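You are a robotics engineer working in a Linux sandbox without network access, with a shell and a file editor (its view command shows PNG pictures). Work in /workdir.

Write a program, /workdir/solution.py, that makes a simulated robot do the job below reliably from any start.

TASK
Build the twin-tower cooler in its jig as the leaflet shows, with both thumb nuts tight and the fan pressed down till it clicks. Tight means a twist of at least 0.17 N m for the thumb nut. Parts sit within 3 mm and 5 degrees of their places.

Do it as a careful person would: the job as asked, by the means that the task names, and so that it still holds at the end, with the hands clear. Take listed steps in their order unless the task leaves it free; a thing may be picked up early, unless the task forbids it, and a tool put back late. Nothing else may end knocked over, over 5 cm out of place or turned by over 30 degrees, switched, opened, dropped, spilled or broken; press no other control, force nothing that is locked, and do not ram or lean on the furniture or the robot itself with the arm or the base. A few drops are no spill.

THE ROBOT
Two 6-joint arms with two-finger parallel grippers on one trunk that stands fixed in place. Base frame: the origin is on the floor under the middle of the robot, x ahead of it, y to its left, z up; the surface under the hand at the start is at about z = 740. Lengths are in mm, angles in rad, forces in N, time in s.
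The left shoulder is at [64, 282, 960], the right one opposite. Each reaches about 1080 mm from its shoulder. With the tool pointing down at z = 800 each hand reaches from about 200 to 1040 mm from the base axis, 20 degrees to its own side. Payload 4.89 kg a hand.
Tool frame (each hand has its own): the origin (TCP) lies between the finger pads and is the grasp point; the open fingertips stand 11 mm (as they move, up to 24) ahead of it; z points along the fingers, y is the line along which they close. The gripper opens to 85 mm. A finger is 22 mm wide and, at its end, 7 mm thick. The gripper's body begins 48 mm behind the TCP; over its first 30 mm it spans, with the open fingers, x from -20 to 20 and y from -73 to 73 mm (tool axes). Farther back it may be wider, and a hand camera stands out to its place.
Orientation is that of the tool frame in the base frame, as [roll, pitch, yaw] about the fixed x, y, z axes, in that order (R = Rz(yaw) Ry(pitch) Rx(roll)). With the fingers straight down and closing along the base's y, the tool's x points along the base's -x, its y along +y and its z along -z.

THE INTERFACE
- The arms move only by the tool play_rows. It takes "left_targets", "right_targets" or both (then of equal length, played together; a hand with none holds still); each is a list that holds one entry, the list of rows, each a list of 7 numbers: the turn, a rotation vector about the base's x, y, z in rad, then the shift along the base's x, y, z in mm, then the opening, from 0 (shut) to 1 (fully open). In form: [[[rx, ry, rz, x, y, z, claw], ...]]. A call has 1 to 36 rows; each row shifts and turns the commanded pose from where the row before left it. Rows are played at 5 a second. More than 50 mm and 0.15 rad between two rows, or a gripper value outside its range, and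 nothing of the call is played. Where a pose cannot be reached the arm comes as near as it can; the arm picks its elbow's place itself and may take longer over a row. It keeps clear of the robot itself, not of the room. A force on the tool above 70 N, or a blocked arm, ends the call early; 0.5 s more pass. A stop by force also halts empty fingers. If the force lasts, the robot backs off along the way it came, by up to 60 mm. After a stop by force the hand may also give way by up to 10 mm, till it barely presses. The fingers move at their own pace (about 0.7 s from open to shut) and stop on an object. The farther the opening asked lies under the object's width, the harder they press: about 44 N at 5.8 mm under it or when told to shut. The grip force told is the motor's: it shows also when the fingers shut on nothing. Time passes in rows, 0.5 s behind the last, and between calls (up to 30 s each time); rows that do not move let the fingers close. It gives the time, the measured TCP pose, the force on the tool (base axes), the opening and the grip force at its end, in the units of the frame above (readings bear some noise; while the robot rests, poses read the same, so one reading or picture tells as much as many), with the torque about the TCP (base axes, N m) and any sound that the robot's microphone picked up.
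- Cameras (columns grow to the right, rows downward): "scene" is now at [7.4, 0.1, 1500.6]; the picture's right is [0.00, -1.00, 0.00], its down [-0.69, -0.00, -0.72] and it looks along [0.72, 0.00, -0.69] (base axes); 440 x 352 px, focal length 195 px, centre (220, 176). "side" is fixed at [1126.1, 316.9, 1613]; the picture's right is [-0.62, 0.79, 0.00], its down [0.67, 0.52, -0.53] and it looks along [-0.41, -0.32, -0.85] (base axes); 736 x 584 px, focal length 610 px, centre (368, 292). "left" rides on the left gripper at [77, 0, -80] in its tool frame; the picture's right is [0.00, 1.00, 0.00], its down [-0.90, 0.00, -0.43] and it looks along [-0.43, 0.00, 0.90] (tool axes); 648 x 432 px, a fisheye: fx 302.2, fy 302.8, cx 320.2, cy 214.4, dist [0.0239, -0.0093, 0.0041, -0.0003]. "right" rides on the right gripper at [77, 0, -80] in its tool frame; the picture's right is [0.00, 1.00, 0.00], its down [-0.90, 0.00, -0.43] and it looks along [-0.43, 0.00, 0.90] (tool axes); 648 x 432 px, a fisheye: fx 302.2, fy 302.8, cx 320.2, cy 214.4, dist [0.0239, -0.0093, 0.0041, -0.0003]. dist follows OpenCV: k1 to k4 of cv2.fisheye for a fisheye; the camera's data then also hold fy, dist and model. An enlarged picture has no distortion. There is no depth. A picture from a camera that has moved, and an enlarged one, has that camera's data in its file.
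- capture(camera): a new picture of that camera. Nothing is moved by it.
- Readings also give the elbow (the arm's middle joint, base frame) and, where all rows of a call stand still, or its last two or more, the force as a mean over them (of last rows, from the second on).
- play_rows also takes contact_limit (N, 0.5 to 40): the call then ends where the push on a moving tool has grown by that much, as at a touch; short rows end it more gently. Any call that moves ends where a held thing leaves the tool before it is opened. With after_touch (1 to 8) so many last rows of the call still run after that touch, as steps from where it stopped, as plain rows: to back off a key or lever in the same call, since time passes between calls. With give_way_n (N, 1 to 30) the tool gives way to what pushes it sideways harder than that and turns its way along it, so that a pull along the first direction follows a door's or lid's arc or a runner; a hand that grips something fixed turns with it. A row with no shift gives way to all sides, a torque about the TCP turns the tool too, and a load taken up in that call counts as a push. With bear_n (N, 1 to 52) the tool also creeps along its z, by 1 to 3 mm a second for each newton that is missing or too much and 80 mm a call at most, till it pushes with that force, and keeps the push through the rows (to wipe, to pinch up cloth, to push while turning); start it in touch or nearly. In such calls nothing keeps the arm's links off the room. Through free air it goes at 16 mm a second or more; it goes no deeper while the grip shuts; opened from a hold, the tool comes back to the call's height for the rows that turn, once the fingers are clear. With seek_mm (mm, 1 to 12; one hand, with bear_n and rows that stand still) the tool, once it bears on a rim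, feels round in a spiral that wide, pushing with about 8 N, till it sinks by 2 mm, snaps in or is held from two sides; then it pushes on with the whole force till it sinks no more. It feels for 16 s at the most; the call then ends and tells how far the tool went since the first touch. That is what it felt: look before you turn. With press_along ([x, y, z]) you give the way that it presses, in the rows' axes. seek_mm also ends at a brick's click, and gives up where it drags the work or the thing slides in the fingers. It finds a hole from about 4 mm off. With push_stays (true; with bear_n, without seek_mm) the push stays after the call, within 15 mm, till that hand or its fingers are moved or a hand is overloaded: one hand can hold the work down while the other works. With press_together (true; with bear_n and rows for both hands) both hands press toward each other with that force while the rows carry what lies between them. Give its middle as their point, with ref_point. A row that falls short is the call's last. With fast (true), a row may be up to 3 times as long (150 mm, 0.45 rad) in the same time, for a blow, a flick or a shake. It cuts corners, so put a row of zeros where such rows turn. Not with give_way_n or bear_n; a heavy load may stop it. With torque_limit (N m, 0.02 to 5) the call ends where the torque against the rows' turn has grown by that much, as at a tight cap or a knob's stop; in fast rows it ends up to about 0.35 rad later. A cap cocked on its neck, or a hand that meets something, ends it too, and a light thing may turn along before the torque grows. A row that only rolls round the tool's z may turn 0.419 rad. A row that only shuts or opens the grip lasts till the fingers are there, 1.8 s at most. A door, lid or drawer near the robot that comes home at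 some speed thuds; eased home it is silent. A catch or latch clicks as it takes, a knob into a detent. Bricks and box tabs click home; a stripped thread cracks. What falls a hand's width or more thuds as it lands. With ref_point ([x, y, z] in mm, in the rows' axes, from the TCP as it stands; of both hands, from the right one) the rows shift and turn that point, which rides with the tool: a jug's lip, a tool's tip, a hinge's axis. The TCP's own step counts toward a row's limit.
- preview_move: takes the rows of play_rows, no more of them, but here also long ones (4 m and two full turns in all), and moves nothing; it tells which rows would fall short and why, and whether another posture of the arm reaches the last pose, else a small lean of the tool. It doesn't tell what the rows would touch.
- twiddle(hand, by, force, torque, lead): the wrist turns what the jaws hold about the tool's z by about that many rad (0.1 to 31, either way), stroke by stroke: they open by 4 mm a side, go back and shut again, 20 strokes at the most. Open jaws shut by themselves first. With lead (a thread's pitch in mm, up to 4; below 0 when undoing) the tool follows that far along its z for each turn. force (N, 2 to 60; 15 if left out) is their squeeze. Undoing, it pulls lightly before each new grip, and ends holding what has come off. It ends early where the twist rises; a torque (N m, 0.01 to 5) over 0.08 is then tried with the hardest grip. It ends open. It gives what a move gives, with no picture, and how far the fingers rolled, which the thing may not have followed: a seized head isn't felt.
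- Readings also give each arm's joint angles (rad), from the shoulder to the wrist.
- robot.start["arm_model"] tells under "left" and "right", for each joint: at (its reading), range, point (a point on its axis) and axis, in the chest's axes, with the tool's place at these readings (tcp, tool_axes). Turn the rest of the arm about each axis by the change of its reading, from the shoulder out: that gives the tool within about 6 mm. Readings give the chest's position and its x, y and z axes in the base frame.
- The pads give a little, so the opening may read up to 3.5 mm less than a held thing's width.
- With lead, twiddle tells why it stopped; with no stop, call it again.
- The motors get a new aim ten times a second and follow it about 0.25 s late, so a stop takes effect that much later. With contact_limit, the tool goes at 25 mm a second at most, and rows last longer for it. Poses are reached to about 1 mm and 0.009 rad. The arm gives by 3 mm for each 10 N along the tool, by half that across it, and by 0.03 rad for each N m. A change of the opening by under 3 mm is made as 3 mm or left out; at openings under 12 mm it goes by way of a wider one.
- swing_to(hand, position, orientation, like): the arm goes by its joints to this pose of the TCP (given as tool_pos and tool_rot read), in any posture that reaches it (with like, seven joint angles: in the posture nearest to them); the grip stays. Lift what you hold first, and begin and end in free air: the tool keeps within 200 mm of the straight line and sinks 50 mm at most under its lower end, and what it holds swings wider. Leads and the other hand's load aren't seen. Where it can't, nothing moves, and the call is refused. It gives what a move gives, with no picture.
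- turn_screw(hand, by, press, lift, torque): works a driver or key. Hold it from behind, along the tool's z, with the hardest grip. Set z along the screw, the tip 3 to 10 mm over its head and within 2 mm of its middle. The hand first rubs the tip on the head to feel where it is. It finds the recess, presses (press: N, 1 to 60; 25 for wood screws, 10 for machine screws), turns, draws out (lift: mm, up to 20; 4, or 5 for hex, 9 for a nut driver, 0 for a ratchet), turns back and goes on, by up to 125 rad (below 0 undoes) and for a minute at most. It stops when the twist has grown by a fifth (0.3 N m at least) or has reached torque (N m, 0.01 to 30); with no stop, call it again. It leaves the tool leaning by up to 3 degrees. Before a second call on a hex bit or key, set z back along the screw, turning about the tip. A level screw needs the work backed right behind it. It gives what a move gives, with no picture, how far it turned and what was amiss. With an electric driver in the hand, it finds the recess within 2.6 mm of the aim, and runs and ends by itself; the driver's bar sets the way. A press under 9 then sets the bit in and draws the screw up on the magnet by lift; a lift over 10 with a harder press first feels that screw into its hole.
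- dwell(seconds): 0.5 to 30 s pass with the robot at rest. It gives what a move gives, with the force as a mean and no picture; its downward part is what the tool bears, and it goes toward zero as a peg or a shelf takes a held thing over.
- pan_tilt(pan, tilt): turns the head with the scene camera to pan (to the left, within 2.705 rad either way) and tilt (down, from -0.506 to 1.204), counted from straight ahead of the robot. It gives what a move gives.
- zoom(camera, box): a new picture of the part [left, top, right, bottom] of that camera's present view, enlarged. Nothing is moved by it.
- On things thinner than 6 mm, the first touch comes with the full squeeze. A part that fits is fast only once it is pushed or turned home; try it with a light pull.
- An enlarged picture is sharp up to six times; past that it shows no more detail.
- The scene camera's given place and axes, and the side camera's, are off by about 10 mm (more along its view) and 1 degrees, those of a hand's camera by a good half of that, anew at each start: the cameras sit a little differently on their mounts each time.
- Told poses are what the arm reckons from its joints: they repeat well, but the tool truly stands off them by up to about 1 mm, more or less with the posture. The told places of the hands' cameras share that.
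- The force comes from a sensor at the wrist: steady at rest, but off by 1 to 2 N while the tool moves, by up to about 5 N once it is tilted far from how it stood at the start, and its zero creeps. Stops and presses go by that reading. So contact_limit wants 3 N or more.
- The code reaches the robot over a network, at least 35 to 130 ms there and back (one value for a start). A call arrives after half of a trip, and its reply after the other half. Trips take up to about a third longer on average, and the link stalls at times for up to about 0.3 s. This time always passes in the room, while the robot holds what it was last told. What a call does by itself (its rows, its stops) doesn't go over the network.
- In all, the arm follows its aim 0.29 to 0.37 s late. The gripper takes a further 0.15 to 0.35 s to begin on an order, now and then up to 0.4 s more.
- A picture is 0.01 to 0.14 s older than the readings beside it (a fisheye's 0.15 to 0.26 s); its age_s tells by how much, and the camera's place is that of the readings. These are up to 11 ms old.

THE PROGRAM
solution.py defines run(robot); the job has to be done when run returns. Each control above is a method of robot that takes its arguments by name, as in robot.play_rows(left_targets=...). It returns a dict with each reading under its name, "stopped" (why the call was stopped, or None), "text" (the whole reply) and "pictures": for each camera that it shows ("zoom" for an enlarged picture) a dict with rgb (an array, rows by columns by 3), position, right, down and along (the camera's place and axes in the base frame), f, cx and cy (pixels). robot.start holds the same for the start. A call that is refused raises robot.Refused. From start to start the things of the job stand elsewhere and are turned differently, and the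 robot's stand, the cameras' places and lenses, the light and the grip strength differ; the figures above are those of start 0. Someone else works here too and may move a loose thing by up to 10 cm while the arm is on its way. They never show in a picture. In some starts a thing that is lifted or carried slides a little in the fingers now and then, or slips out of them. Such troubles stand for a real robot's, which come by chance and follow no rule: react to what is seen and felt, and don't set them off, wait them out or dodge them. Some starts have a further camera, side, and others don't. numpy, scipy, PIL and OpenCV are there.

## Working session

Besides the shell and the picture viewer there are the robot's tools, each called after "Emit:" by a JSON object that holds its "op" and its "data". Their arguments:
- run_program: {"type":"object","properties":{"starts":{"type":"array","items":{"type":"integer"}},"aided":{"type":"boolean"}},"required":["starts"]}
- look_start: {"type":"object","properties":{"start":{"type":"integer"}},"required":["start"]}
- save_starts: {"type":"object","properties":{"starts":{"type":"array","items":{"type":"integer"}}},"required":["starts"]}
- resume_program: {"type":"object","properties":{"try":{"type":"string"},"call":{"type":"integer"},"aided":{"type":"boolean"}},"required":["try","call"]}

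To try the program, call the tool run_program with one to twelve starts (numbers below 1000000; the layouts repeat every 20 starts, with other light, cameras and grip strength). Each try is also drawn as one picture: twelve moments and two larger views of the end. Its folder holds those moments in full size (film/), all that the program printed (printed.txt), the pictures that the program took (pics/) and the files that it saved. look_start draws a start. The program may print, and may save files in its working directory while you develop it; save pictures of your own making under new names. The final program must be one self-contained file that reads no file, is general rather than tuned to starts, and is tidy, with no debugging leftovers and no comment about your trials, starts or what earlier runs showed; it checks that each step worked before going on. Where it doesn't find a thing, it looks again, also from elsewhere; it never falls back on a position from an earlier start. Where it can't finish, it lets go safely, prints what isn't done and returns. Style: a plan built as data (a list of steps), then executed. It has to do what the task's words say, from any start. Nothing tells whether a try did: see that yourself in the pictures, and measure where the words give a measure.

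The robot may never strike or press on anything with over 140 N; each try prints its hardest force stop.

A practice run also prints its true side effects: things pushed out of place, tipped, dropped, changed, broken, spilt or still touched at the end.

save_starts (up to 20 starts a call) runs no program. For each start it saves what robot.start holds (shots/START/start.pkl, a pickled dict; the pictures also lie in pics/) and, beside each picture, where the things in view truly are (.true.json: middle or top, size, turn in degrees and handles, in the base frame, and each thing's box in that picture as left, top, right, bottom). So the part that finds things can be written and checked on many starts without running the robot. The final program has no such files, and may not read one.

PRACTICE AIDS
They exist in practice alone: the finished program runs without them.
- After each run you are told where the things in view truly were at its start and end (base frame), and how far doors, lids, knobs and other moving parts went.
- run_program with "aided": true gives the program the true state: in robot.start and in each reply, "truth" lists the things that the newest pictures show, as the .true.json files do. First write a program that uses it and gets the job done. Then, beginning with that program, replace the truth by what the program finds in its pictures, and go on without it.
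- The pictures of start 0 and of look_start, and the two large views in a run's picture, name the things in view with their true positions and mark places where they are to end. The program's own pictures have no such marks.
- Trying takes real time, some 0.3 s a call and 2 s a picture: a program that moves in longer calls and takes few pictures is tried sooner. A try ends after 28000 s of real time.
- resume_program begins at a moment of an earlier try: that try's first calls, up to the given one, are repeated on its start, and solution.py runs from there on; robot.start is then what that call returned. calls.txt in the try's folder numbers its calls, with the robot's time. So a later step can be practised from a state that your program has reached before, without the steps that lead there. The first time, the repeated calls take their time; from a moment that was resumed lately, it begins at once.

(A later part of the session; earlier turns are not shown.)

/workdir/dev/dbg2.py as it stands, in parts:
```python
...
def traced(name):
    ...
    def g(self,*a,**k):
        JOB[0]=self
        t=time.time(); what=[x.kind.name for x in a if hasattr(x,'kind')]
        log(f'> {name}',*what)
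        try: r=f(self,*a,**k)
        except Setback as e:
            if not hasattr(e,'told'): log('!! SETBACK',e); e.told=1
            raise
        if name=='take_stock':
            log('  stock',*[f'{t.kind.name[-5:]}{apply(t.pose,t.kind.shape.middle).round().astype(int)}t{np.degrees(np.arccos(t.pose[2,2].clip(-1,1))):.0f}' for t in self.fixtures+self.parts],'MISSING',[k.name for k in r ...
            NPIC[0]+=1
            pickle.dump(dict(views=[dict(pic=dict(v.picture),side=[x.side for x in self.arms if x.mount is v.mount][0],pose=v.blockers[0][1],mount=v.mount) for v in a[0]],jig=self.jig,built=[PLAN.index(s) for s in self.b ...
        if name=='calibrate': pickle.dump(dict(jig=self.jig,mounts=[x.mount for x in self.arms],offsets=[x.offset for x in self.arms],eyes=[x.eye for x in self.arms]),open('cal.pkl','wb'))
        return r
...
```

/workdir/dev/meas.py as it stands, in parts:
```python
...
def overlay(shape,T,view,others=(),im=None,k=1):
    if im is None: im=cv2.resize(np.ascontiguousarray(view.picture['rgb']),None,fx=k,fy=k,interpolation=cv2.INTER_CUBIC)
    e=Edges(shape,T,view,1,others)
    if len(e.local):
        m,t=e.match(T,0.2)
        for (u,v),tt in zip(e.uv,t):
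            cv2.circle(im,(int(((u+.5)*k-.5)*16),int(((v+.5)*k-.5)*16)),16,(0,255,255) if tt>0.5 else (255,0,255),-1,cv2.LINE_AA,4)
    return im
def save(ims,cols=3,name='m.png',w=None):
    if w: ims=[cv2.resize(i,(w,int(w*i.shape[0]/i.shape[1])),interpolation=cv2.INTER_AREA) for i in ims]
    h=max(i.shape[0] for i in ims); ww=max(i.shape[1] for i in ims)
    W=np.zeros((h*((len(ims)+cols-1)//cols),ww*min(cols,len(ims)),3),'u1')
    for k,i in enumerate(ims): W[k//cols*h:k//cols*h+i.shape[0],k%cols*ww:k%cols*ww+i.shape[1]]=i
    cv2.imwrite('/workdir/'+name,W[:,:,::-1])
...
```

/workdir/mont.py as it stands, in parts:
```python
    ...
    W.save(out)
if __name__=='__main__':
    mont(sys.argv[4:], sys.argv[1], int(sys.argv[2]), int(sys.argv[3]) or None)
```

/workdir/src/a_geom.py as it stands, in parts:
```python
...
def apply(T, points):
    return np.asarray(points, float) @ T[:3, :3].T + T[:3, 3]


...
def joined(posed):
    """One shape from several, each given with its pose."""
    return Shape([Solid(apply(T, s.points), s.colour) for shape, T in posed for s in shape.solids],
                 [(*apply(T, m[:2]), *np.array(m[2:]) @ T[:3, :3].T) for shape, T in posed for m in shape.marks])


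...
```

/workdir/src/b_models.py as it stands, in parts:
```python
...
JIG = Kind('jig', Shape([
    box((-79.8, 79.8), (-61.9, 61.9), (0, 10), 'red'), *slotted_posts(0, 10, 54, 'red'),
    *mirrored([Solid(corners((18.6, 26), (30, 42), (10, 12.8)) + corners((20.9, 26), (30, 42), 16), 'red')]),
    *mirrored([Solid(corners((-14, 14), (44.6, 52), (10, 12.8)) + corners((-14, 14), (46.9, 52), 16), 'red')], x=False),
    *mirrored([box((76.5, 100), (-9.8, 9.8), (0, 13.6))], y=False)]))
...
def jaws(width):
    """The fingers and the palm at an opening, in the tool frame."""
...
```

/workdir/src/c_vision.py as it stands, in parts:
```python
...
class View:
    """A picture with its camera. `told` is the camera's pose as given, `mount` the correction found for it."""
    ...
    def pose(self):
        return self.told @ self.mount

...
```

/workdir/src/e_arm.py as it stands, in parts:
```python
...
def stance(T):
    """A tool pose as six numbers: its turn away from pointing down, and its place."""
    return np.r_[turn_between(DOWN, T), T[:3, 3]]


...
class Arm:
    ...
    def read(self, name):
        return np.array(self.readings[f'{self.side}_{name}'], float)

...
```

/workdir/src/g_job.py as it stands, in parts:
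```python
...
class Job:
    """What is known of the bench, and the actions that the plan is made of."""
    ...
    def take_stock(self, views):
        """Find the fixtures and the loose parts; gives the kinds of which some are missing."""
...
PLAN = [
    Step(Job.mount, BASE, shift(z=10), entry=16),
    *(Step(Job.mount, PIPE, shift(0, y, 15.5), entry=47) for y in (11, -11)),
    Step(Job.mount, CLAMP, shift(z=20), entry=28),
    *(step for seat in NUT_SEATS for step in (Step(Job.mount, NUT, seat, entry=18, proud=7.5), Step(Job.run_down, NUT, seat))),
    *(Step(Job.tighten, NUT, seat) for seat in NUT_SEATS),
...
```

Emit:
{"op": "run_program", "data": {"starts": [121,127,122,125]}}

```text
start 121: the program ran to its end; ended at 496 s after 204 calls; force stops 0; side effects: none; picture: runs/017_start121/film.png
truly, at the start (base frame, mm): grooved base middle [486.0, 369.0, 754.0], turned 1.0 degrees; clamp block middle [532.0, 116.0, 750.0], turned -83.0 degrees; u-shaped heat pipe middle [650.0, 421.0, 801.0], turned -98.0 degrees; u-shaped heat pipe middle [716.0, 412.0, 801.0], turned -98.0 degrees; fin pack middle [854.0, -143.0, 755.0], turned -143.0 degrees; fin pack middle [515.0, 2.0, 755.0], turned -108.0 degrees; fin pack middle [733.0, -87.0, 755.0], turned 113.0 degrees; fin pack middle [740.0, -174.0, 755.0], turned -88.0 degrees; tower cover middle [650.0, -225.0, 747.0], turned -129.0 degrees; tower cover middle [527.0, -142.0, 747.0], turned -32.0 degrees; thumb nut middle [610.0, -57.0, 751.0], turned 179.0 degrees; thumb nut middle [498.0, 221.0, 751.0], turned 42.0 degrees; tower fan middle [762.0, 118.0, 766.0], turned -16.0 degrees; pipe holder middle [694.0, 415.0, 760.0], turned -98.0 degrees; fan rest middle [560.0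, 365.0, 753.0], turned -90.0 degrees; cooler leaflet middle [960.0, 139.0, 873.0], turned -86.0 degrees
truly, at the end (base frame, mm): grooved base middle [680.0, 150.0, 764.0], turned 90.0 degrees; clamp block middle [532.0, 116.0, 750.0], turned -83.0 degrees; u-shaped heat pipe middle [551.0, 338.0, 755.0], turned -59.0 degrees; u-shaped heat pipe middle [669.0, 150.0, 809.0], turned -90.0 degrees; fin pack middle [854.0, -143.0, 755.0], turned -143.0 degrees; fin pack middle [515.0, 2.0, 755.0], turned -108.0 degrees; fin pack middle [733.0, -87.0, 755.0], turned 113.0 degrees; fin pack middle [740.0, -174.0, 755.0], turned -88.0 degrees; tower cover middle [650.0, -225.0, 747.0], turned -129.0 degrees; tower cover middle [527.0, -142.0, 747.0], turned -32.0 degrees; thumb nut middle [610.0, -57.0, 751.0], turned 179.0 degrees; thumb nut middle [498.0, 221.0, 751.0], turned 42.0 degrees; tower fan middle [547.0, 503.0, 759.0], turned 180.0 degrees; fan rest middle [560.0, 365.0, 753.0], turned -90.0 degrees; pipe holder middle [694.0, 415.0, 760.0], turned -98.0 degrees
Setback: the heat pipe does not go in
Setback: the left arm did not get there (stopped in row 12 (left hand): the held thing left the tool; the commanded pose is now the measured one)
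Setback: the heat pipe cannot be gripped
Setback: the heat pipe cannot be gripped
Setback: the heat pipe cannot be gripped
Setback: the heat pipe cannot be gripped
Not done: mount heat pipe
Not done: mount clamp block
Not done: mount thumb nut
Not done: run down thumb nut
Not done: mount thumb nut
Not done: run down thumb nut
Not done: tighten thumb nut
Not done: tighten thumb nut
Not done: mount fin pack
Not done: mount fin pack
Not done: mount fin pack
Not done: mount fin pack
Not done: mount tower cover
Not done: mount tower cover
Not done: mount fan
Not done: press fan

start 127: the program ran to its end; ended at 1246 s after 469 calls; force stops 0; side effects: none; picture: runs/017_start127/film.png
truly, at the start (base frame, mm): grooved base middle [504.0, 232.0, 754.0], turned 152.0 degrees; clamp block middle [414.0, 207.0, 750.0], turned 27.0 degrees; u-shaped heat pipe middle [656.0, 361.0, 801.0], turned -116.0 degrees; u-shaped heat pipe middle [716.0, 332.0, 801.0], turned -116.0 degrees; fin pack middle [456.0, -11.0, 755.0], turned -131.0 degrees; fin pack middle [657.0, -90.0, 755.0], turned 62.0 degrees; fin pack middle [544.0, -155.0, 755.0], turned 47.0 degrees; fin pack middle [646.0, -216.0, 755.0], turned -40.0 degrees; tower cover middle [740.0, -68.0, 747.0], turned -175.0 degrees; tower cover middle [442.0, 85.0, 747.0], turned -91.0 degrees; thumb nut middle [734.0, 76.0, 751.0], turned -144.0 degrees; thumb nut middle [746.0, -144.0, 751.0], turned 121.0 degrees; tower fan middle [446.0, 367.0, 760.0], turned -178.0 degrees; fan rest middle [537.0, 371.0, 753.0], turned -103.0 degrees; pipe holder middle [696.0, 342.0, 760.0], turned -116.0 degrees; cooler leaflet middle [920.0, 86.0, 873.0], turned -83.0 degrees
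truly, at the end (base frame, mm): grooved base middle [630.0, 100.0, 764.0], turned -89.0 degrees; clamp block middle [630.0, 100.0, 770.0], turned 90.0 degrees; u-shaped heat pipe middle [641.0, 100.0, 809.0], turned -90.0 degrees; u-shaped heat pipe middle [619.0, 100.0, 809.0], turned -90.0 degrees; fin pack middle [630.0, 145.0, 809.0], turned -90.0 degrees; fin pack middle [630.0, 53.0, 809.0], turned 90.0 degrees; fin pack middle [630.0, 146.0, 839.0], turned 90.0 degrees; fin pack middle [631.0, 54.0, 839.0], turned -90.0 degrees; tower cover middle [630.0, 54.0, 861.0], turned -90.0 degrees; tower cover middle [630.0, 146.0, 861.0], turned -90.0 degrees; thumb nut middle [597.0, 99.0, 781.0], turned -42.0 degrees; thumb nut middle [663.0, 100.0, 781.0], turned -162.0 degrees; tower fan middle [630.0, 99.0, 824.0], turned -90.0 degrees; fan rest middle [537.0, 371.0, 753.0], turned -103.0 degrees; pipe holder middle [696.0, 342.0, 760.0], turned -115.0 degrees
Setback: the fingers missed the fin pack
Setback: the fan is not seen in its seat
Setback: no fan is to be seen
Setback: the fan is not where it was
Setback: the fan is not where it was
Setback: the fingers missed the fan
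Setback: the fan is not where it was
Not done: mount fan
Not done: press fan

start 122: the program ran to its end; ended at 1101 s after 410 calls; force stops 0; side effects: none; picture: runs/017_start122/film.png
truly, at the start (base frame, mm): grooved base middle [534.0, 60.0, 754.0], turned 79.0 degrees; clamp block middle [530.0, 204.0, 750.0], turned 115.0 degrees; u-shaped heat pipe middle [675.0, 387.0, 801.0], turned -87.0 degrees; u-shaped heat pipe middle [741.0, 391.0, 801.0], turned -87.0 degrees; fin pack middle [751.0, -113.0, 755.0], turned -42.0 degrees; fin pack middle [696.0, 7.0, 755.0], turned -59.0 degrees; fin pack middle [654.0, -280.0, 755.0], turned 173.0 degrees; fin pack middle [576.0, -194.0, 755.0], turned -21.0 degrees; tower cover middle [583.0, -33.0, 747.0], turned 54.0 degrees; tower cover middle [495.0, -163.0, 747.0], turned -178.0 degrees; thumb nut middle [505.0, -2.0, 751.0], turned 14.0 degrees; thumb nut middle [770.0, 270.0, 751.0], turned 169.0 degrees; tower fan middle [574.0, 363.0, 775.0], turned 12.0 degrees; fan rest middle [540.0, 359.0, 753.0], turned -54.0 degrees; pipe holder middle [719.0, 389.0, 760.0], turned -87.0 degrees
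truly, at the end (base frame, mm): grooved base middle [680.0, 150.0, 764.0], turned -90.0 degrees; clamp block middle [681.0, 150.0, 770.0], turned 91.0 degrees; u-shaped heat pipe middle [669.0, 150.0, 809.0], turned -90.0 degrees; u-shaped heat pipe middle [691.0, 150.0, 809.0], turned -90.0 degrees; fin pack middle [680.0, 104.0, 809.0], turned -90.0 degrees; fin pack middle [680.0, 196.0, 809.0], turned -90.0 degrees; fin pack middle [680.0, 103.0, 839.0], turned 90.0 degrees; fin pack middle [680.0, 196.0, 839.0], turned -90.0 degrees; tower cover middle [680.0, 196.0, 861.0], turned 90.0 degrees; tower cover middle [680.0, 104.0, 861.0], turned -90.0 degrees; thumb nut middle [713.0, 150.0, 781.0], turned -143.0 degrees; thumb nut middle [647.0, 150.0, 781.0], turned 65.0 degrees; tower fan middle [680.0, 150.0, 824.0], turned 89.0 degrees; fan rest middle [540.0, 359.0, 753.0], turned -54.0 degrees; pipe holder middle [719.0, 389.0, 760.0], turned -86.0 degrees
Setback: the fan is not seen in its seat
Setback: the fan is not where it was
Setback: the fan is not where it was
Setback: the fan is not where it was
Setback: the fan is not where it was
Setback: the fan is not where it was
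Not done: mount fan
Not done: press fan

start 125: the program ran to its end; ended at 968 s after 348 calls; force stops 0; side effects: none; picture: runs/017_start125/film.png
truly, at the start (base frame, mm): grooved base middle [656.0, 138.0, 754.0], turned -18.0 degrees; clamp block middle [585.0, 115.0, 750.0], turned 179.0 degrees; u-shaped heat pipe middle [773.0, 355.0, 801.0], turned -97.0 degrees; u-shaped heat pipe middle [839.0, 347.0, 801.0], turned -97.0 degrees; fin pack middle [750.0, -10.0, 755.0], turned -71.0 degrees; fin pack middle [939.0, -131.0, 755.0], turned 83.0 degrees; fin pack middle [741.0, -101.0, 755.0], turned -154.0 degrees; fin pack middle [851.0, -140.0, 755.0], turned 51.0 degrees; tower cover middle [697.0, -187.0, 747.0], turned 5.0 degrees; tower cover middle [613.0, -32.0, 747.0], turned -31.0 degrees; thumb nut middle [854.0, 39.0, 751.0], turned 20.0 degrees; thumb nut middle [873.0, 242.0, 751.0], turned 43.0 degrees; tower fan middle [618.0, 417.0, 759.0], turned 33.0 degrees; fan rest middle [644.0, 350.0, 753.0], turned -65.0 degrees
truly, at the end (base frame, mm): grooved base middle [780.0, 150.0, 764.0], turned 91.0 degrees; clamp block middle [780.0, 150.0, 770.0], turned -89.0 degrees; u-shaped heat pipe middle [769.0, 150.0, 809.0], turned -90.0 degrees; u-shaped heat pipe middle [791.0, 150.0, 809.0], turned -90.0 degrees; fin pack middle [780.0, 196.0, 809.0], turned -90.0 degrees; fin pack middle [780.0, 103.0, 839.0], turned 90.0 degrees; fin pack middle [780.0, 103.0, 809.0], turned -90.0 degrees; fin pack middle [780.0, 196.0, 839.0], turned 90.0 degrees; tower cover middle [780.0, 103.0, 861.0], turned 91.0 degrees; tower cover middle [780.0, 196.0, 861.0], turned -90.0 degrees; thumb nut middle [747.0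, 149.0, 781.0], turned 94.0 degrees; thumb nut middle [813.0, 150.0, 781.0], turned 149.0 degrees; tower fan middle [780.0, 150.0, 823.0], turned 90.0 degrees; fan rest middle [644.0, 350.0, 753.0], turned -65.0 degrees
Setback: the clamp block is not where it was
Setback: the clamp block cannot be gripped
```

```bash
cd /workdir; L=runs/017_start125/log.txt; n=$(grep -n "> mount fan" $L | head -1 | cut -d: -f1); sed -n "$n,\$p" $L | cut -c1-230 | grep -v "n=[12]  ->"; grep -B6 "SETBACK" $L | cut -c1-200 | head -30
```

```text
> mount fan
  plan fan left w26 from [665. 454. 768.] [-19.  58.  34.] to [780.  160.3 881.6] [-24. -24. -88.] final=True 0.4s
> pick fan
  [902.2] l play n=16  -> [706.2 484.8 797.8] [-19.4  57.8  33.5] F[ 1.1  1.9 -2.9] M0.11 w36.0 g0.0  
    locate pick fan q=0.72 [0.72, 0.71, 0.71, 0.71, 0.71, 0.71] moved [-1.8 -0.6 -0.7] [0.  0.  0.4] pic 47 0.3s
  [903.9] l play n=3  -> [693.9 477.6 790.1] [-19.7  58.3  34. ] F[ 0.8  1.9 -3.1] M0.13 w36.0 g0.0  
  [906.6] l play n=10 {'contact_limit': 8.0} -> [663.7 453.1 767.4] [-19.4  57.4  34. ] F[ 0.8  1.8 -3.1] M0.13 w36.0 g0.1  
  [910.5] l play n=3 {'contact_limit': 15} -> [663.8 453.3 782.4] [-19.4  57.4  34. ] F[ 0.8  1.8 -4.3] M0.13 w25.8 g33.7  
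> insert fan
  [917.0] l play n=28  -> [779.2 160.4 981.7] [-23.9 -23.6 -87.6] F[-0.5  1.8 -1.4] M0.05 w25.8 g33.1  
    locate line_up fan q=0.71 [0.51, 0.71, 0.7, 0.71, 0.71, 0.71] moved [ 0.4 -2.2 -0.9] [-3.4  0.2  0.1] pic 48 0.6s
    fit line_up asm q=0.75 moved [ 0.1 -0.5 -0.5] [0.1 0.  0. ] 
  [919.2] l play n=4  -> [780.  158.3 982.5] [-20.9 -21.  -88.6] F[-0.7  1.5 -1.2] M0.07 w25.8 g33.1  
    locate line_up fan q=0.72 [0.72, 0.72, 0.72, 0.72, 0.72, 0.72] moved [-0.1 -0.  -0.2] [-0.   0.   0.1] pic 49 0.6s
    fit line_up asm q=0.79 moved [ 0.1 -0.1 -0.2] [0. 0. 0.] 
  [921.3] l play n=3  -> [779.8 158.2 976.9] [-20.9 -21.  -88.6] F[-0.8  2.1 -1.6] M0.07 w25.8 g33.3  
  [928.6] l play n=33 {'contact_limit': 8.0} -> [779.5 157.8 883.8] [-20.8 -21.1 -88.5] F[-1.   2.1  3.4] M0.04 w25.8 g33.9  
  [933.4] l play n=6  -> [779.9 177.9 921.6] [-20.9 -21.  -88.6] F[-0.6  1.4 -0.9] M0.03 w36.4 g0.1  
  [934.8] l play n=3  -> [779.4 177.9 924.3] [-20.9 -21.  -88.6] F[-0.5  1.5 -0.9] M0.02 w36.4 g0.1  
    fit inspect asm q=0.81 moved [-0.1 -1.  -0.8] [-0.   0.  -0.1] 
    locate inspect fan q=0.76 [0.33, 0.73, 0.7, 0.75, 0.76, 0.76] moved [ 0.   1.3 -4.9] [ 0.1 -0.1 -0.6] pic 50 0.2s
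> press fan
  [942.6] l play n=27  -> [778.7 150.5 944.9] [ 0.2 -0.4 90.2] F[-0.9  0.5  0.2] M-0.01 w0.0 g31.9  
    fit over asm q=0.74 moved [-0.7 -0.8 -0.1] [ 0.1 -0.2  0.1] pic 51
  [944.2] l play n=3  -> [778.9 150.  913.1] [-0.3 -0.1 89.7] F[-0.5  0.4  0.2] M0.03 w0.0 g31.9  
  [946.7] l play n=8 {'contact_limit': 5} -> [779.1 149.8 901.5] [-0.2 -0.1 90.2] F[-0.4  0.5  1. ] M0.03 w0.0 g32.0 stopped in row 8 (left hand): the force on the tool changed by as much as was asked; the c 
  [949.5] l play n=10 {'bear_n': 15} -> [779.5 149.8 901.2] [-0.6 -0.2 90.2] F[-1.2  0.5 15.5] M0.01 w0.0 g32.7  
  [952.2] l play n=10 {'bear_n': 30} -> [779.9 149.7 900.3] [-0.7 -0.5 90.2] F[-4.3  2.9 30.5] M0.01 w0.0 g33.0  {'heard': 'snap'}
  [954.9] l play n=10 {'bear_n': 50} -> [779.9 149.7 900.2] [-0.9 -0.7 90.2] F[-8.6  4.3 49.2] M0.0 w0.0 g32.7  
  [956.6] l play n=5  -> [778.4 150.5 918.4] [ 0.5  0.8 90.2] F[-0.7  0.4 -0.3] M-0.01 w0.0 g32.2  
  [958.3] l play n=5  -> [779.1 150.  944.7] [ 0.3 -0.2 89.8] F[-0.3  0.7 -0.1] M0.01 w0.0 g32.3  
    fit inspect asm q=0.74 moved [-0.5 -0.8 -0.1] [ 0.  -0.2 -0.1] 
    locate inspect fan q=0.78 [0.78, 0.78, 0.78, 0.77, 0.77, 0.77] moved [-0.1  0.7 -0. ] [ 0.4 -0.1 -0.1] pic 52 0.2s
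> recover
  [963.7] l play n=9 {'contact_limit': 20} -> [779.  150.2 984.2] [ 0.3 -0.2 89.8] F[-0.8  0.6 -0.6] M0.0 w0.0 g32.5  
  [967.8] l play n=17  -> [ 449.7  479.6 1100.3] [-0.3 -0.1 -0.2] F[-0.6  0.6 -0.1] M0.01 w0.0 g32.6  
    locate inspect heat pipe q=0.69 [0.69, 0.7, 0.7, 0.69, 0.63, 0.6] moved [1.3 0.3 0.1] [0.  0.2 0.6] pic 10 0.2s
> mount clamp block
  plan clamp block left w8 from [585. 116. 776.] [ 0.  0. -1.] to [780.  150.7 795.6] [-0.  0. 90.] final=True 0.4s
> pick clamp block
  [161.8] l play n=11  -> [583.9 116.5 835.3] [ 0.1 -0.1 -1.1] F[-0.3 -0.4  0.3] M0.01 w17.7 g0.0  
    locate pick clamp block q=0.17 [0.1, 0.13, 0.17, 0.17, 0.16, 0.13] moved [10.5 -9.7  0. ] [ 0.   0.  -0.1] pic 11 0.2s
!! SETBACK the clamp block is not where it was
--
  [191.4] r play n=11  -> [ 829.5 -129.7 1100.2] [  0.1 -11.3  -0.1] F[0.1 0.3 0.6] M-0.03 w85.3 g0.1  
  [194.6] r play n=12  -> [ 520.3 -129.9 1100.1] [-0.4  0.  -0.1] F[-0.1 -0.1 -0.1] M-0.02 w85.3 g0.0  
> take_stock
  stock aflet[1021  165  872]t0 older[817 351 760]t0  rest[645 351 752]t0 fan[619 418 758]t90 cover[613 -31 747]t0 cover[ 697 -186  747]t0  pack[ 742 -100  755]t0  pack[751  -9 755]t0  pack[ 851 -139 
> mount clamp block
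  plan clamp block None 0.7s
!! SETBACK the clamp block cannot be gripped
```

```bash
cd /workdir && for s in 121 127 122; do echo == $s; grep -B3 "SETBACK" runs/017_start$s/log.txt | grep -v "^--" | cut -c1-170 | head -12; done
```

```text
== 121
  [266.5] l play n=21 {'contact_limit': 8.0} -> [688.4 103.1 851.6] [-0.1 -1.9  0.2] F[ 0.5 -0.1 -0.5] M0.0 w8.0 g45.9 stopped in row 21 (left hand): the force on the too
  [267.7] l play n=2 {'contact_limit': 8.0} -> [688.5 102.8 851.5] [ 0.1 -1.9  0.3] F[-0.3 -0.3  5.7] M0.04 w8.0 g45.6  
  [272.9] l play n=22 {'contact_limit': 8.0} -> [688.8 103.3 912.1] [-0.1 -1.9  0.2] F[ 0.3  0.3 -1.6] M-0.01 w8.0 g45.6  
!! SETBACK the heat pipe does not go in
> recover
  [275.8] l play n=15  -> [641.2 374.3 962.5] [-0.4 -0.7 -8.2] F[ 0.2  0.1 -0.4] M0.01 w0.0 g36.6 stopped in row 12 (left hand): the held thing left the tool; the command
!! SETBACK the left arm did not get there (stopped in row 12 (left hand): the held thing left the tool; the commanded pose is now the measured one)
  stock aflet[961 138 872]t0 older[693 415 760]t0  rest[559 365 753]t0  pipe[548 337 755]t95 fan[ 864 -502  809]t18 cover[ 526 -142  747]t0 cover[ 649 -226  747]t0  pack[
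> mount heat pipe
  plan heat pipe None 1.2s
!! SETBACK the heat pipe cannot be gripped
  stock aflet[967 139 872]t0 older[693 415 761]t0  rest[559 365 753]t0  pipe[548 337 756]t95 fan[547 504 756]t89 cover[ 526 -142  747]t0 cover[ 649 -226  747]t0  pack[ 73
== 127
  [654.6] l play n=10 {'contact_limit': 8.0} -> [656.9 -89.1 768.3] [ -0.3   0.2 -27.9] F[-0.1 -0.2  1.5] M0.02 w59.6 g0.0  
  [656.0] l play n=1  -> [656.3 -89.  767.7] [ -0.3   0.2 -27.9] F[-0.6 -0.2  1.7] M0.02 w41.6 g0.1  
  [657.1] l play n=2  -> [656.3 -89.  767.7] [ -0.3   0.2 -27.9] F[-0.6 -0.2  1.7] M0.02 w41.6 g0.0  
!! SETBACK the fingers missed the fin pack
  [921.5] l play n=6  -> [631.1  99.8 926.4] [-0.3  0.5 90.8] F[0.9 0.7 0.3] M-0.01 w36.1 g0.1  
    fit inspect asm q=0.80 moved [0.  0.  0.1] [0.  0.  0.2] 
    locate inspect fan q=0.70 [0.55, 0.69, 0.68, 0.69, 0.7, 0.7] moved [-0.3  2.3 -9.2] [-0.  -0.1 -0.9] pic 50 0.2s
!! SETBACK the fan is not seen in its seat
> take_stock
  stock aflet[923  85 873]t0 older[696 342 760]t0  rest[537 372 752]t0 MISSING ['fan'] 20s
> mount fan
!! SETBACK no fan is to be seen
== 122
  [823.2] l play n=5  -> [680.5 182.  921.9] [-23.6 -23.7 -87.3] F[ 0.5 -1.6  1. ] M-0.09 w35.9 g0.1  
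    fit inspect asm q=0.76 moved [-0.7 -0.9  0.2] [-0.1 -0.1 -0. ] 
    locate inspect fan q=0.70 [0.42, 0.66, 0.69, 0.7, 0.69, 0.63] moved [ 0.8  3.  -3.7] [ 0.  -0.2  0.3] pic 47 0.2s
!! SETBACK the fan is not seen in its seat
> pick fan
  [875.1] r play n=18  -> [ 858.4 -507.5  948.9] [-18.3  -4.7  -5.8] F[ 0.4 -0.9  1.5] M-0.02 w35.9 g0.0  
    locate pick fan q=0.26 [0.26, 0.31, 0.31, 0.3, 0.3, 0.29] moved [-0.  0. -0.] [-1.2  1.1  1.5] pic 49 0.3s
!! SETBACK the fan is not where it was
> pick fan
  [931.5] r play n=18  -> [ 855.8 -525.9  922.3] [-12.5 -14.2  -3.3] F[ 1.6 -0.2  0.4] M-0.04 w35.9 g0.1  
    locate pick fan q=0.24 [0.24, 0.25, 0.26, 0.25, 0.25, 0.29] moved [ 0.3 -0.5  0.1] [-0.   0.7 -0.2] pic 51 0.3s
!! SETBACK the fan is not where it was
```

```bash
cd /workdir && L=runs/017_start121/log.txt; n=$(grep -n "> mount heat pipe" $L | sed -n 2p | cut -d: -f1); sed -n "$n,+42p" $L | cut -c1-150 | grep -v "n=[12]  ->"; grep stock runs/017_start125/log.txt | grep -o "block[^ ]* *[0-9]* *[0-9]* *[0-9]*\]t[0-9]*"
```

```text
> mount heat pipe
  plan heat pipe left w8 from [642. 375. 846.] [-1. -0. -8.] to [690.1 103.8 850.1] [ 0.  0. -0.] final=True 0.1s
> pick heat pipe
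  [165.0] l play n=11  -> [641.9 375.1 905.5] [-1.  -0.2 -7.9] F[ 0.1  0.  -0.1] M0.0 w17.6 g0.1  
    locate pick heat pipe q=0.69 [0.69, 0.69, 0.55, 0.57, 0.61, 0.5] moved [ 0.7  1.3 -0.1] [ 1.1 -0.5 -0.1] pic 11 0.3s
  [166.8] l play n=3  -> [641.9 375.2 890.6] [ 0.1 -0.4 -7.9] F[ 0.6 -0.1 -0.3] M0.01 w17.6 g0.0  
  [169.6] l play n=10 {'contact_limit': 8.0} -> [641.8 375.  843.9] [ 0.1 -0.4 -8.4] F[ 0.   0.1 -0.2] M0.02 w17.6 g0.1  
  [174.9] l play n=9 {'contact_limit': 15} -> [641.5 374.9 889. ] [-0.1 -0.4 -8.4] F[ 0.1 -0.2 -1.3] M-0.01 w8.0 g46.3  
> insert heat pipe
  [178.6] l play n=14  -> [690.  104.  913.9] [-0.3 -0.   0.1] F[-0.1  0.2 -0.7] M0.0 w8.0 g46.2  
    locate line_up heat pipe q=0.60 [0.6, 0.6, 0.58, 0.57, 0.58, 0.56] moved [-0.3  0.  -0.2] [-0.   0.2  0.1] pic 12 0.8s
    fit line_up asm q=0.71 moved [ 0.2 -0.1  0. ] [-0.   0.1 -0.1] 
  [181.0] l play n=3  -> [690.  103.9 908.7] [0.2 0.1 0.1] F[ 0.4  0.2 -1. ] M0.02 w8.0 g45.6  
  [186.2] l play n=21 {'contact_limit': 8.0} -> [689.7 103.6 851.8] [0.3 0.1 0.1] F[0.6 0.1 0.4] M0.01 w8.0 g45.4 stopped in row 21 (left hand): the f
  [187.6] l play n=2 {'contact_limit': 8.0} -> [689.7 103.4 851.7] [0.3 0.1 0.1] F[0.5 0.5 0.5] M0.02 w8.0 g45.8 stopped in row 2 (left hand): the for
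  [192.6] l play n=21 {'contact_limit': 8.0} -> [689.9 103.5 914.4] [0.2 0.1 0.1] F[ 0.5 -0.1 -1. ] M-0.02 w8.0 g45.7  
  [194.8] l play n=7  -> [690.2 103.9 914.1] [ 0.1 -0.1 -0.4] F[ 0.4 -0.6 -0.7] M0.01 w8.0 g45.7  
    locate line_up heat pipe q=0.57 [0.57, 0.57, 0.61, 0.59, 0.58, 0.57] moved [ 0.1 -0.1 -0. ] [ 0.1  0.2 -0.1] pic 13 0.9s
    fit line_up asm q=0.71 moved [-0.2  0.1  0.1] [-0.   0.1 -0. ] 
  [197.3] l play n=3  -> [690.1 104.  909.2] [ 0.1 -0.1  0.1] F[ 0.3  0.2 -0.7] M0.01 w8.0 g46.0  
  [202.5] l play n=21 {'contact_limit': 8.0} -> [689.8 103.7 851.8] [ 0.1 -0.1  0.1] F[0.5 0.2 0.5] M0.01 w8.0 g45.7 stopped in row 21 (left hand): th
  [203.9] l play n=2 {'contact_limit': 8.0} -> [689.7 103.8 851.8] [ 0.1 -0.1  0.1] F[ 0.4 -0.2  0.9] M0.01 w8.0 g45.6 stopped in row 2 (left hand): t
  [208.9] l play n=21 {'contact_limit': 8.0} -> [689.5 103.8 914.5] [0.1 0.  0.1] F[ 0.4 -0.4 -1.2] M-0.01 w8.0 g46.3  
  [211.1] l play n=7  -> [689.9 104.3 914.6] [-0.1 -0.3  0.1] F[ 0.7  0.  -0.7] M0.01 w8.0 g46.0  
    locate line_up heat pipe q=0.57 [0.57, 0.56, 0.58, 0.57, 0.57, 0.5] moved [ 0.1 -0.2 -0. ] [ 0.1  0.1 -0.1] pic 14 0.8s
    fit line_up asm q=0.71 moved [-0.2 -0.2  0.1] [ 0.   0.1 -0.1] 
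  [213.4] l play n=3  -> [690.9 104.5 908.1] [-0.5 -0.7 -0.3] F[ 0.6 -0.1 -0.5] M0.01 w8.0 g46.2  
  [218.7] l play n=21 {'contact_limit': 8.0} -> [690.2 103.7 852.1] [-0.3 -0.7 -0.3] F[ 0.1 -0.1  1.1] M-0.01 w8.0 g45.1 stopped in row 21 (left hand)
  [220.3] l play n=2 {'contact_limit': 8.0} -> [690.3 103.4 851.8] [-0.1 -0.6 -0.3] F[ 0.8 -0.2  0.7] M0.01 w8.0 g45.7 stopped in row 2 (left hand): t
  [225.2] l play n=21 {'contact_limit': 8.0} -> [690.8 103.4 914.2] [-0.2 -0.6 -0.3] F[ 0.4 -0.1 -1.2] M-0.01 w8.0 g45.7  
  [227.5] l play n=7  -> [690.1 104.3 914.6] [-0.3 -0.3  0.2] F[ 0.4  0.1 -0.9] M0.0 w8.0 g45.9  
    locate line_up heat pipe q=0.62 [0.47, 0.59, 0.58, 0.62, 0.59, 0.61] moved [-1.1  0.1 -0.2] [ 0.   1.7 -0.3] pic 15 0.8s
    fit line_up asm q=0.71 moved [ 0.  -0.2  0.1] [-0.   0.1 -0.1] 
  [229.9] l play n=3  -> [688.2 104.1 909. ] [-0.1 -2.   0.7] F[ 0.7 -0.1 -1.2] M0.01 w8.0 g45.7  
  [234.9] l play n=21 {'contact_limit': 8.0} -> [688.7 103.8 851.6] [ 0.1 -2.   0.7] F[-0.5 -0.8  6.7] M0.01 w8.0 g45.5  
  [240.1] l play n=22 {'contact_limit': 8.0} -> [688.4 103.9 911.5] [-0.1 -2.   0.7] F[ 0.1  0.  -1.3] M-0.01 w8.0 g45.4  
  [242.3] l play n=7  -> [689.8 105.  915.4] [-0.3 -2.2  0.2] F[ 0.6 -0.1 -1.1] M0.01 w8.0 g46.1  
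    locate line_up heat pipe q=0.59 [0.59, 0.59, 0.59, 0.57, 0.58, 0.58] moved [1.  0.2 0.2] [ 0.1 -0.  -0.1] pic 16 0.9s
    fit line_up asm q=0.70 moved [-0.1  0.   0.2] [ 0.   0.1 -0.1] 
  [244.7] l play n=3  -> [689.1 104.7 908.8] [-0.3 -2.2  0.2] F[ 0.5 -0.1 -0.7] M0.01 w8.0 g45.8  
  [250.1] l play n=21 {'contact_limit': 8.0} -> [688.9 104.3 851.7] [-0.2 -2.2  0.7] F[ 0.1 -0.1  0.6] M0.02 w8.0 g45.3 stopped in row 21 (left hand):
block[585 116 750]t0
block[558  64 750]t0
```

```bash
cd /workdir && grep "stock a\|plan clamp\|SETBACK" runs/017_start125/log.txt | cut -c1-520; cat dev/t7.py; sed -n 20,36p dev/sv.py; ls runs/017_start1*/stock*
```

```text
  stock aflet[1021  165  873]t0 older[817 350 760]t0  rest[644 351 752]t0  pipe[839 348 802]t1  pipe[773 356 802]t1 fan[618 418 759]t90 cover[613 -31 747]t0 cover[ 697 -186  747]t0  pack[750  -9 755]t0  pack[741 -99 755]t0  pack[ 851 -139  755]t0  pack[ 939 -130  755]t0 block[585 116 750]t0  base[656 139 755]t0 b nut[873 243 751]t0 b nut[854  40 751]t0 MISSING [] 23s
  plan clamp block left w8 from [585. 116. 776.] [ 0.  0. -1.] to [780.  150.7 795.6] [-0.  0. 90.] final=True 0.4s
!! SETBACK the clamp block is not where it was
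  stock aflet[1021  165  872]t0 older[817 351 760]t0  rest[645 351 752]t0 fan[619 418 758]t90 cover[613 -31 747]t0 cover[ 697 -186  747]t0  pack[ 742 -100  755]t0  pack[751  -9 755]t0  pack[ 851 -139  755]t0  pack[551  59 769]t102 block[ 509 -337  762]t100 b nut[873 243 751]t0 b nut[855  40 751]t0 MISSING [] 25s
  plan clamp block None 0.7s
!! SETBACK the clamp block cannot be gripped
  stock aflet[1021  166  873]t0 older[818 351 760]t0  rest[645 351 752]t0 fan[618 418 759]t90 cover[613 -31 747]t0 cover[ 696 -186  747]t0  pack[750  -9 756]t0  pack[ 741 -100  755]t0  pack[ 851 -139  755]t0  pack[ 938 -130  755]t0 block[558  64 750]t0 b nut[873 243 751]t0 b nut[855  40 751]t0 MISSING [] 8s
  plan clamp block left w8 from [558.  64. 776.] [ 0.  0. -2.] to [780.  150.7 795.6] [-0.  0. 90.] final=True 0.2s
exec(open('/workdir/dev/sv.py').read())
exec(''.join(open(f'/workdir/src/{n}.py').read() for n in ('e_arm','f_plan','g_job')))
class Rb: start=pickle.load(open('/workdir/shots/0/start.pkl','rb'))
def desc(T): s=stance(T); return f'{s[3:].round().astype(int)} tilt{np.degrees(np.arccos(-T[2,2])):.0f} yaw{np.degrees(s[2]):.0f}'
for s in map(int,sys.argv[1:]):
    V,jig=calibrated(s); J=Job(Rb); J.jig=jig; print('start',s,J.take_stock(V))
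    def pick(part,grip): J.load=Load(part,grip,None); print(f'  {part.kind.name[-5:]} {grip.arm.side[0]} w{grip.width} {desc(part.pose@grip.pose)}',end='')
    def down(goal): J.load.part.pose=goal; print(f' -> STOP {desc(goal@J.load.grip.pose)} up{goal[2,2]:.0f}',end='')
    def ins(step,goal): J.load.part.pose=goal; print(f' -> {desc(goal@J.load.grip.pose)}',end='')
    J.pick,J.set_down,J.insert,J.inspect=pick,down,ins,lambda step,T:T
    for st in PLAN:
        if st.action is Job.mount:
            t=time.time()
            try: J.mount(st)
            except Setback as e: print('SETBACK',e); J.built.append(st)
            print(f' {time.time()-t:.1f}s')
    D=pickle.load(open(sorted(glob.glob(f'/workdir/runs/*_start{s}/survey.pkl'))[-1],'rb'))
    V=[View(d['pic'],m[d['side']],[(jaws(85),d['pose'])]) for d in D]
    for v,d in zip(V,D): v.side=d['side']; v.cal=d.get('cal',False)
    return V
PAL={'green':(0,120,0),'pale':(230,230,230),'blue':(0,0,255),'copper':(200,110,60),'brass':(230,220,0),'red':(255,0,0),'orange':(255,150,0),'black':(0,0,0)}
def labels(like):
    w=sum(like[c] for c in PAL)[...,None]
    return ((sum(like[c][...,None]*np.array(PAL[c]) for c in PAL)+np.array([255,0,255])*1e-3)/(w+1e-3)).astype('u1')
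def calibrated(s,verbose=False):
    V=survey(s); S=Search(V[:8]); jig0=S.guesses(JIG,0,1)[0]; J=[]
    for side in HANDS:
        jig=jig0; C=[v for v in V if v.side==side]
        for reach in (14,6,6,2):
            jig,q=fit(JIG.shape,jig,C,[8,8,0,0,0,.1],reach,mount_free=[5,5,9,.01,.01,.01])
        J.append(jig)
        if verbose: print(s,side,jig[:3,3],round(np.degrees(heading(jig)),2),round(q,2),C[0].mount[:3,3],np.degrees(Rotation.from_matrix(C[0].mount[:3,:3]).as_rotvec()))
    return V,J[0]
runs/017_start121/stock001.pkl
runs/017_start121/stock018.pkl
runs/017_start121/stock019.pkl
runs/017_start121/stock020.pkl
runs/017_start121/stock021.pkl
runs/017_start122/stock001.pkl
runs/017_start122/stock048.pkl
runs/017_start122/stock050.pkl
runs/017_start122/stock052.pkl
runs/017_start122/stock054.pkl
runs/017_start122/stock056.pkl
runs/017_start125/stock001.pkl
runs/017_start125/stock012.pkl
runs/017_start125/stock013.pkl
runs/017_start127/stock001.pkl
runs/017_start127/stock030.pkl
runs/017_start127/stock051.pkl
runs/017_start127/stock052.pkl
runs/017_start127/stock053.pkl
runs/017_start127/stock055.pkl
runs/017_start127/stock057.pkl
runs/017_start127/stock059.pkl
```

```bash
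cd /workdir && cat > dev/t9.py <<'E'
# replay of a stock pickle: t9.py FILE [view numbers]
exec(open('/workdir/dev/sv.py').read())
exec(''.join(open(f'/workdir/src/{n}.py').read() for n in ('e_arm','f_plan','g_job')))
class Rb: start=pickle.load(open('/workdir/shots/0/start.pkl','rb'))
def desc(T): s=stance(T); return f'{s[3:].round().astype(int)} tilt{np.degrees(np.arccos(-T[2,2])):.0f} yaw{np.degrees(s[2]):.0f}'
def load(f):
    D=pickle.load(open(f,'rb')); V=[View(d['pic'],d['mount'],[(jaws(d.get('width',85)),d['pose'])]) for d in D['views']]
    J=Job(Rb); J.jig=D['jig']; J.built=[PLAN[i] for i in D['built']]
    J.assembly=joined([(JIG.shape,np.eye(4)),*((s.kind.shape,s.seat) for s in J.built)])
    return J,V
def stock(J): return ' '.join(f'{t.kind.name[-5:]}{apply(t.pose,t.kind.shape.middle).round().astype(int)}t{np.degrees(np.arccos(t.pose[2,2].clip(-1,1))):.0f}'.replace('  ',' ').replace('[ ','[') for t in J.fixtures+J.parts)
def draw(J,v):
    im=None
    for t in J.fixtures+J.parts: im=overlay(t.kind.shape,t.pose,v,im=im)
    return im
if __name__=='__main__':
    J,V=load(sys.argv[1]); t=time.time(); miss=J.take_stock(V); print(stock(J),[k.name for k in miss],round(time.time()-t))
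    if sys.argv[2:]: save([draw(J,V[int(i)]) for i in sys.argv[2:]],2,w=800)
E
sed -n 1,20p dev/meas.py; python dev/t9.py runs/017_start121/stock018.pkl 0 3 4 5
```

```text
import pickle, sys
src=''.join(open(f'/workdir/src/{n}.py').read() for n in ('a_geom','b_models','c_vision'))
exec(src)
np.set_printoptions(precision=2,suppress=True,linewidth=170)
def overlay(shape,T,view,others=(),im=None,k=1):
    if im is None: im=cv2.resize(np.ascontiguousarray(view.picture['rgb']),None,fx=k,fy=k,interpolation=cv2.INTER_CUBIC)
    e=Edges(shape,T,view,1,others)
    if len(e.local):
        m,t=e.match(T,0.2)
        for (u,v),tt in zip(e.uv,t):
            cv2.circle(im,(int(((u+.5)*k-.5)*16),int(((v+.5)*k-.5)*16)),16,(0,255,255) if tt>0.5 else (255,0,255),-1,cv2.LINE_AA,4)
    return im
def save(ims,cols=3,name='m.png',w=None):
    if w: ims=[cv2.resize(i,(w,int(w*i.shape[0]/i.shape[1])),interpolation=cv2.INTER_AREA) for i in ims]
    h=max(i.shape[0] for i in ims); ww=max(i.shape[1] for i in ims)
    W=np.zeros((h*((len(ims)+cols-1)//cols),ww*min(cols,len(ims)),3),'u1')
    for k,i in enumerate(ims): W[k//cols*h:k//cols*h+i.shape[0],k%cols*ww:k%cols*ww+i.shape[1]]=i
    cv2.imwrite('/workdir/'+name,W[:,:,::-1])
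def tri(views,uvs,T=np.eye(4)):
    A=np.zeros((3,3));b=np.zeros(3)
aflet[961 138 872]t0 older[693 415 760]t0  rest[559 365 753]t0  pipe[548 337 755]t95 fan[864 -502 809]t18 cover[526 -142 747]t0 cover[649 -226 747]t0  pack[739 -174 755]t0  pack[514  2 755]t0  pack[732 -88 755]t0  pack[853 -144 754]t0 block[531 116 749]t0 b nut[609 -57 751]t0 b nut[497 221 751]t0 [] 19
```

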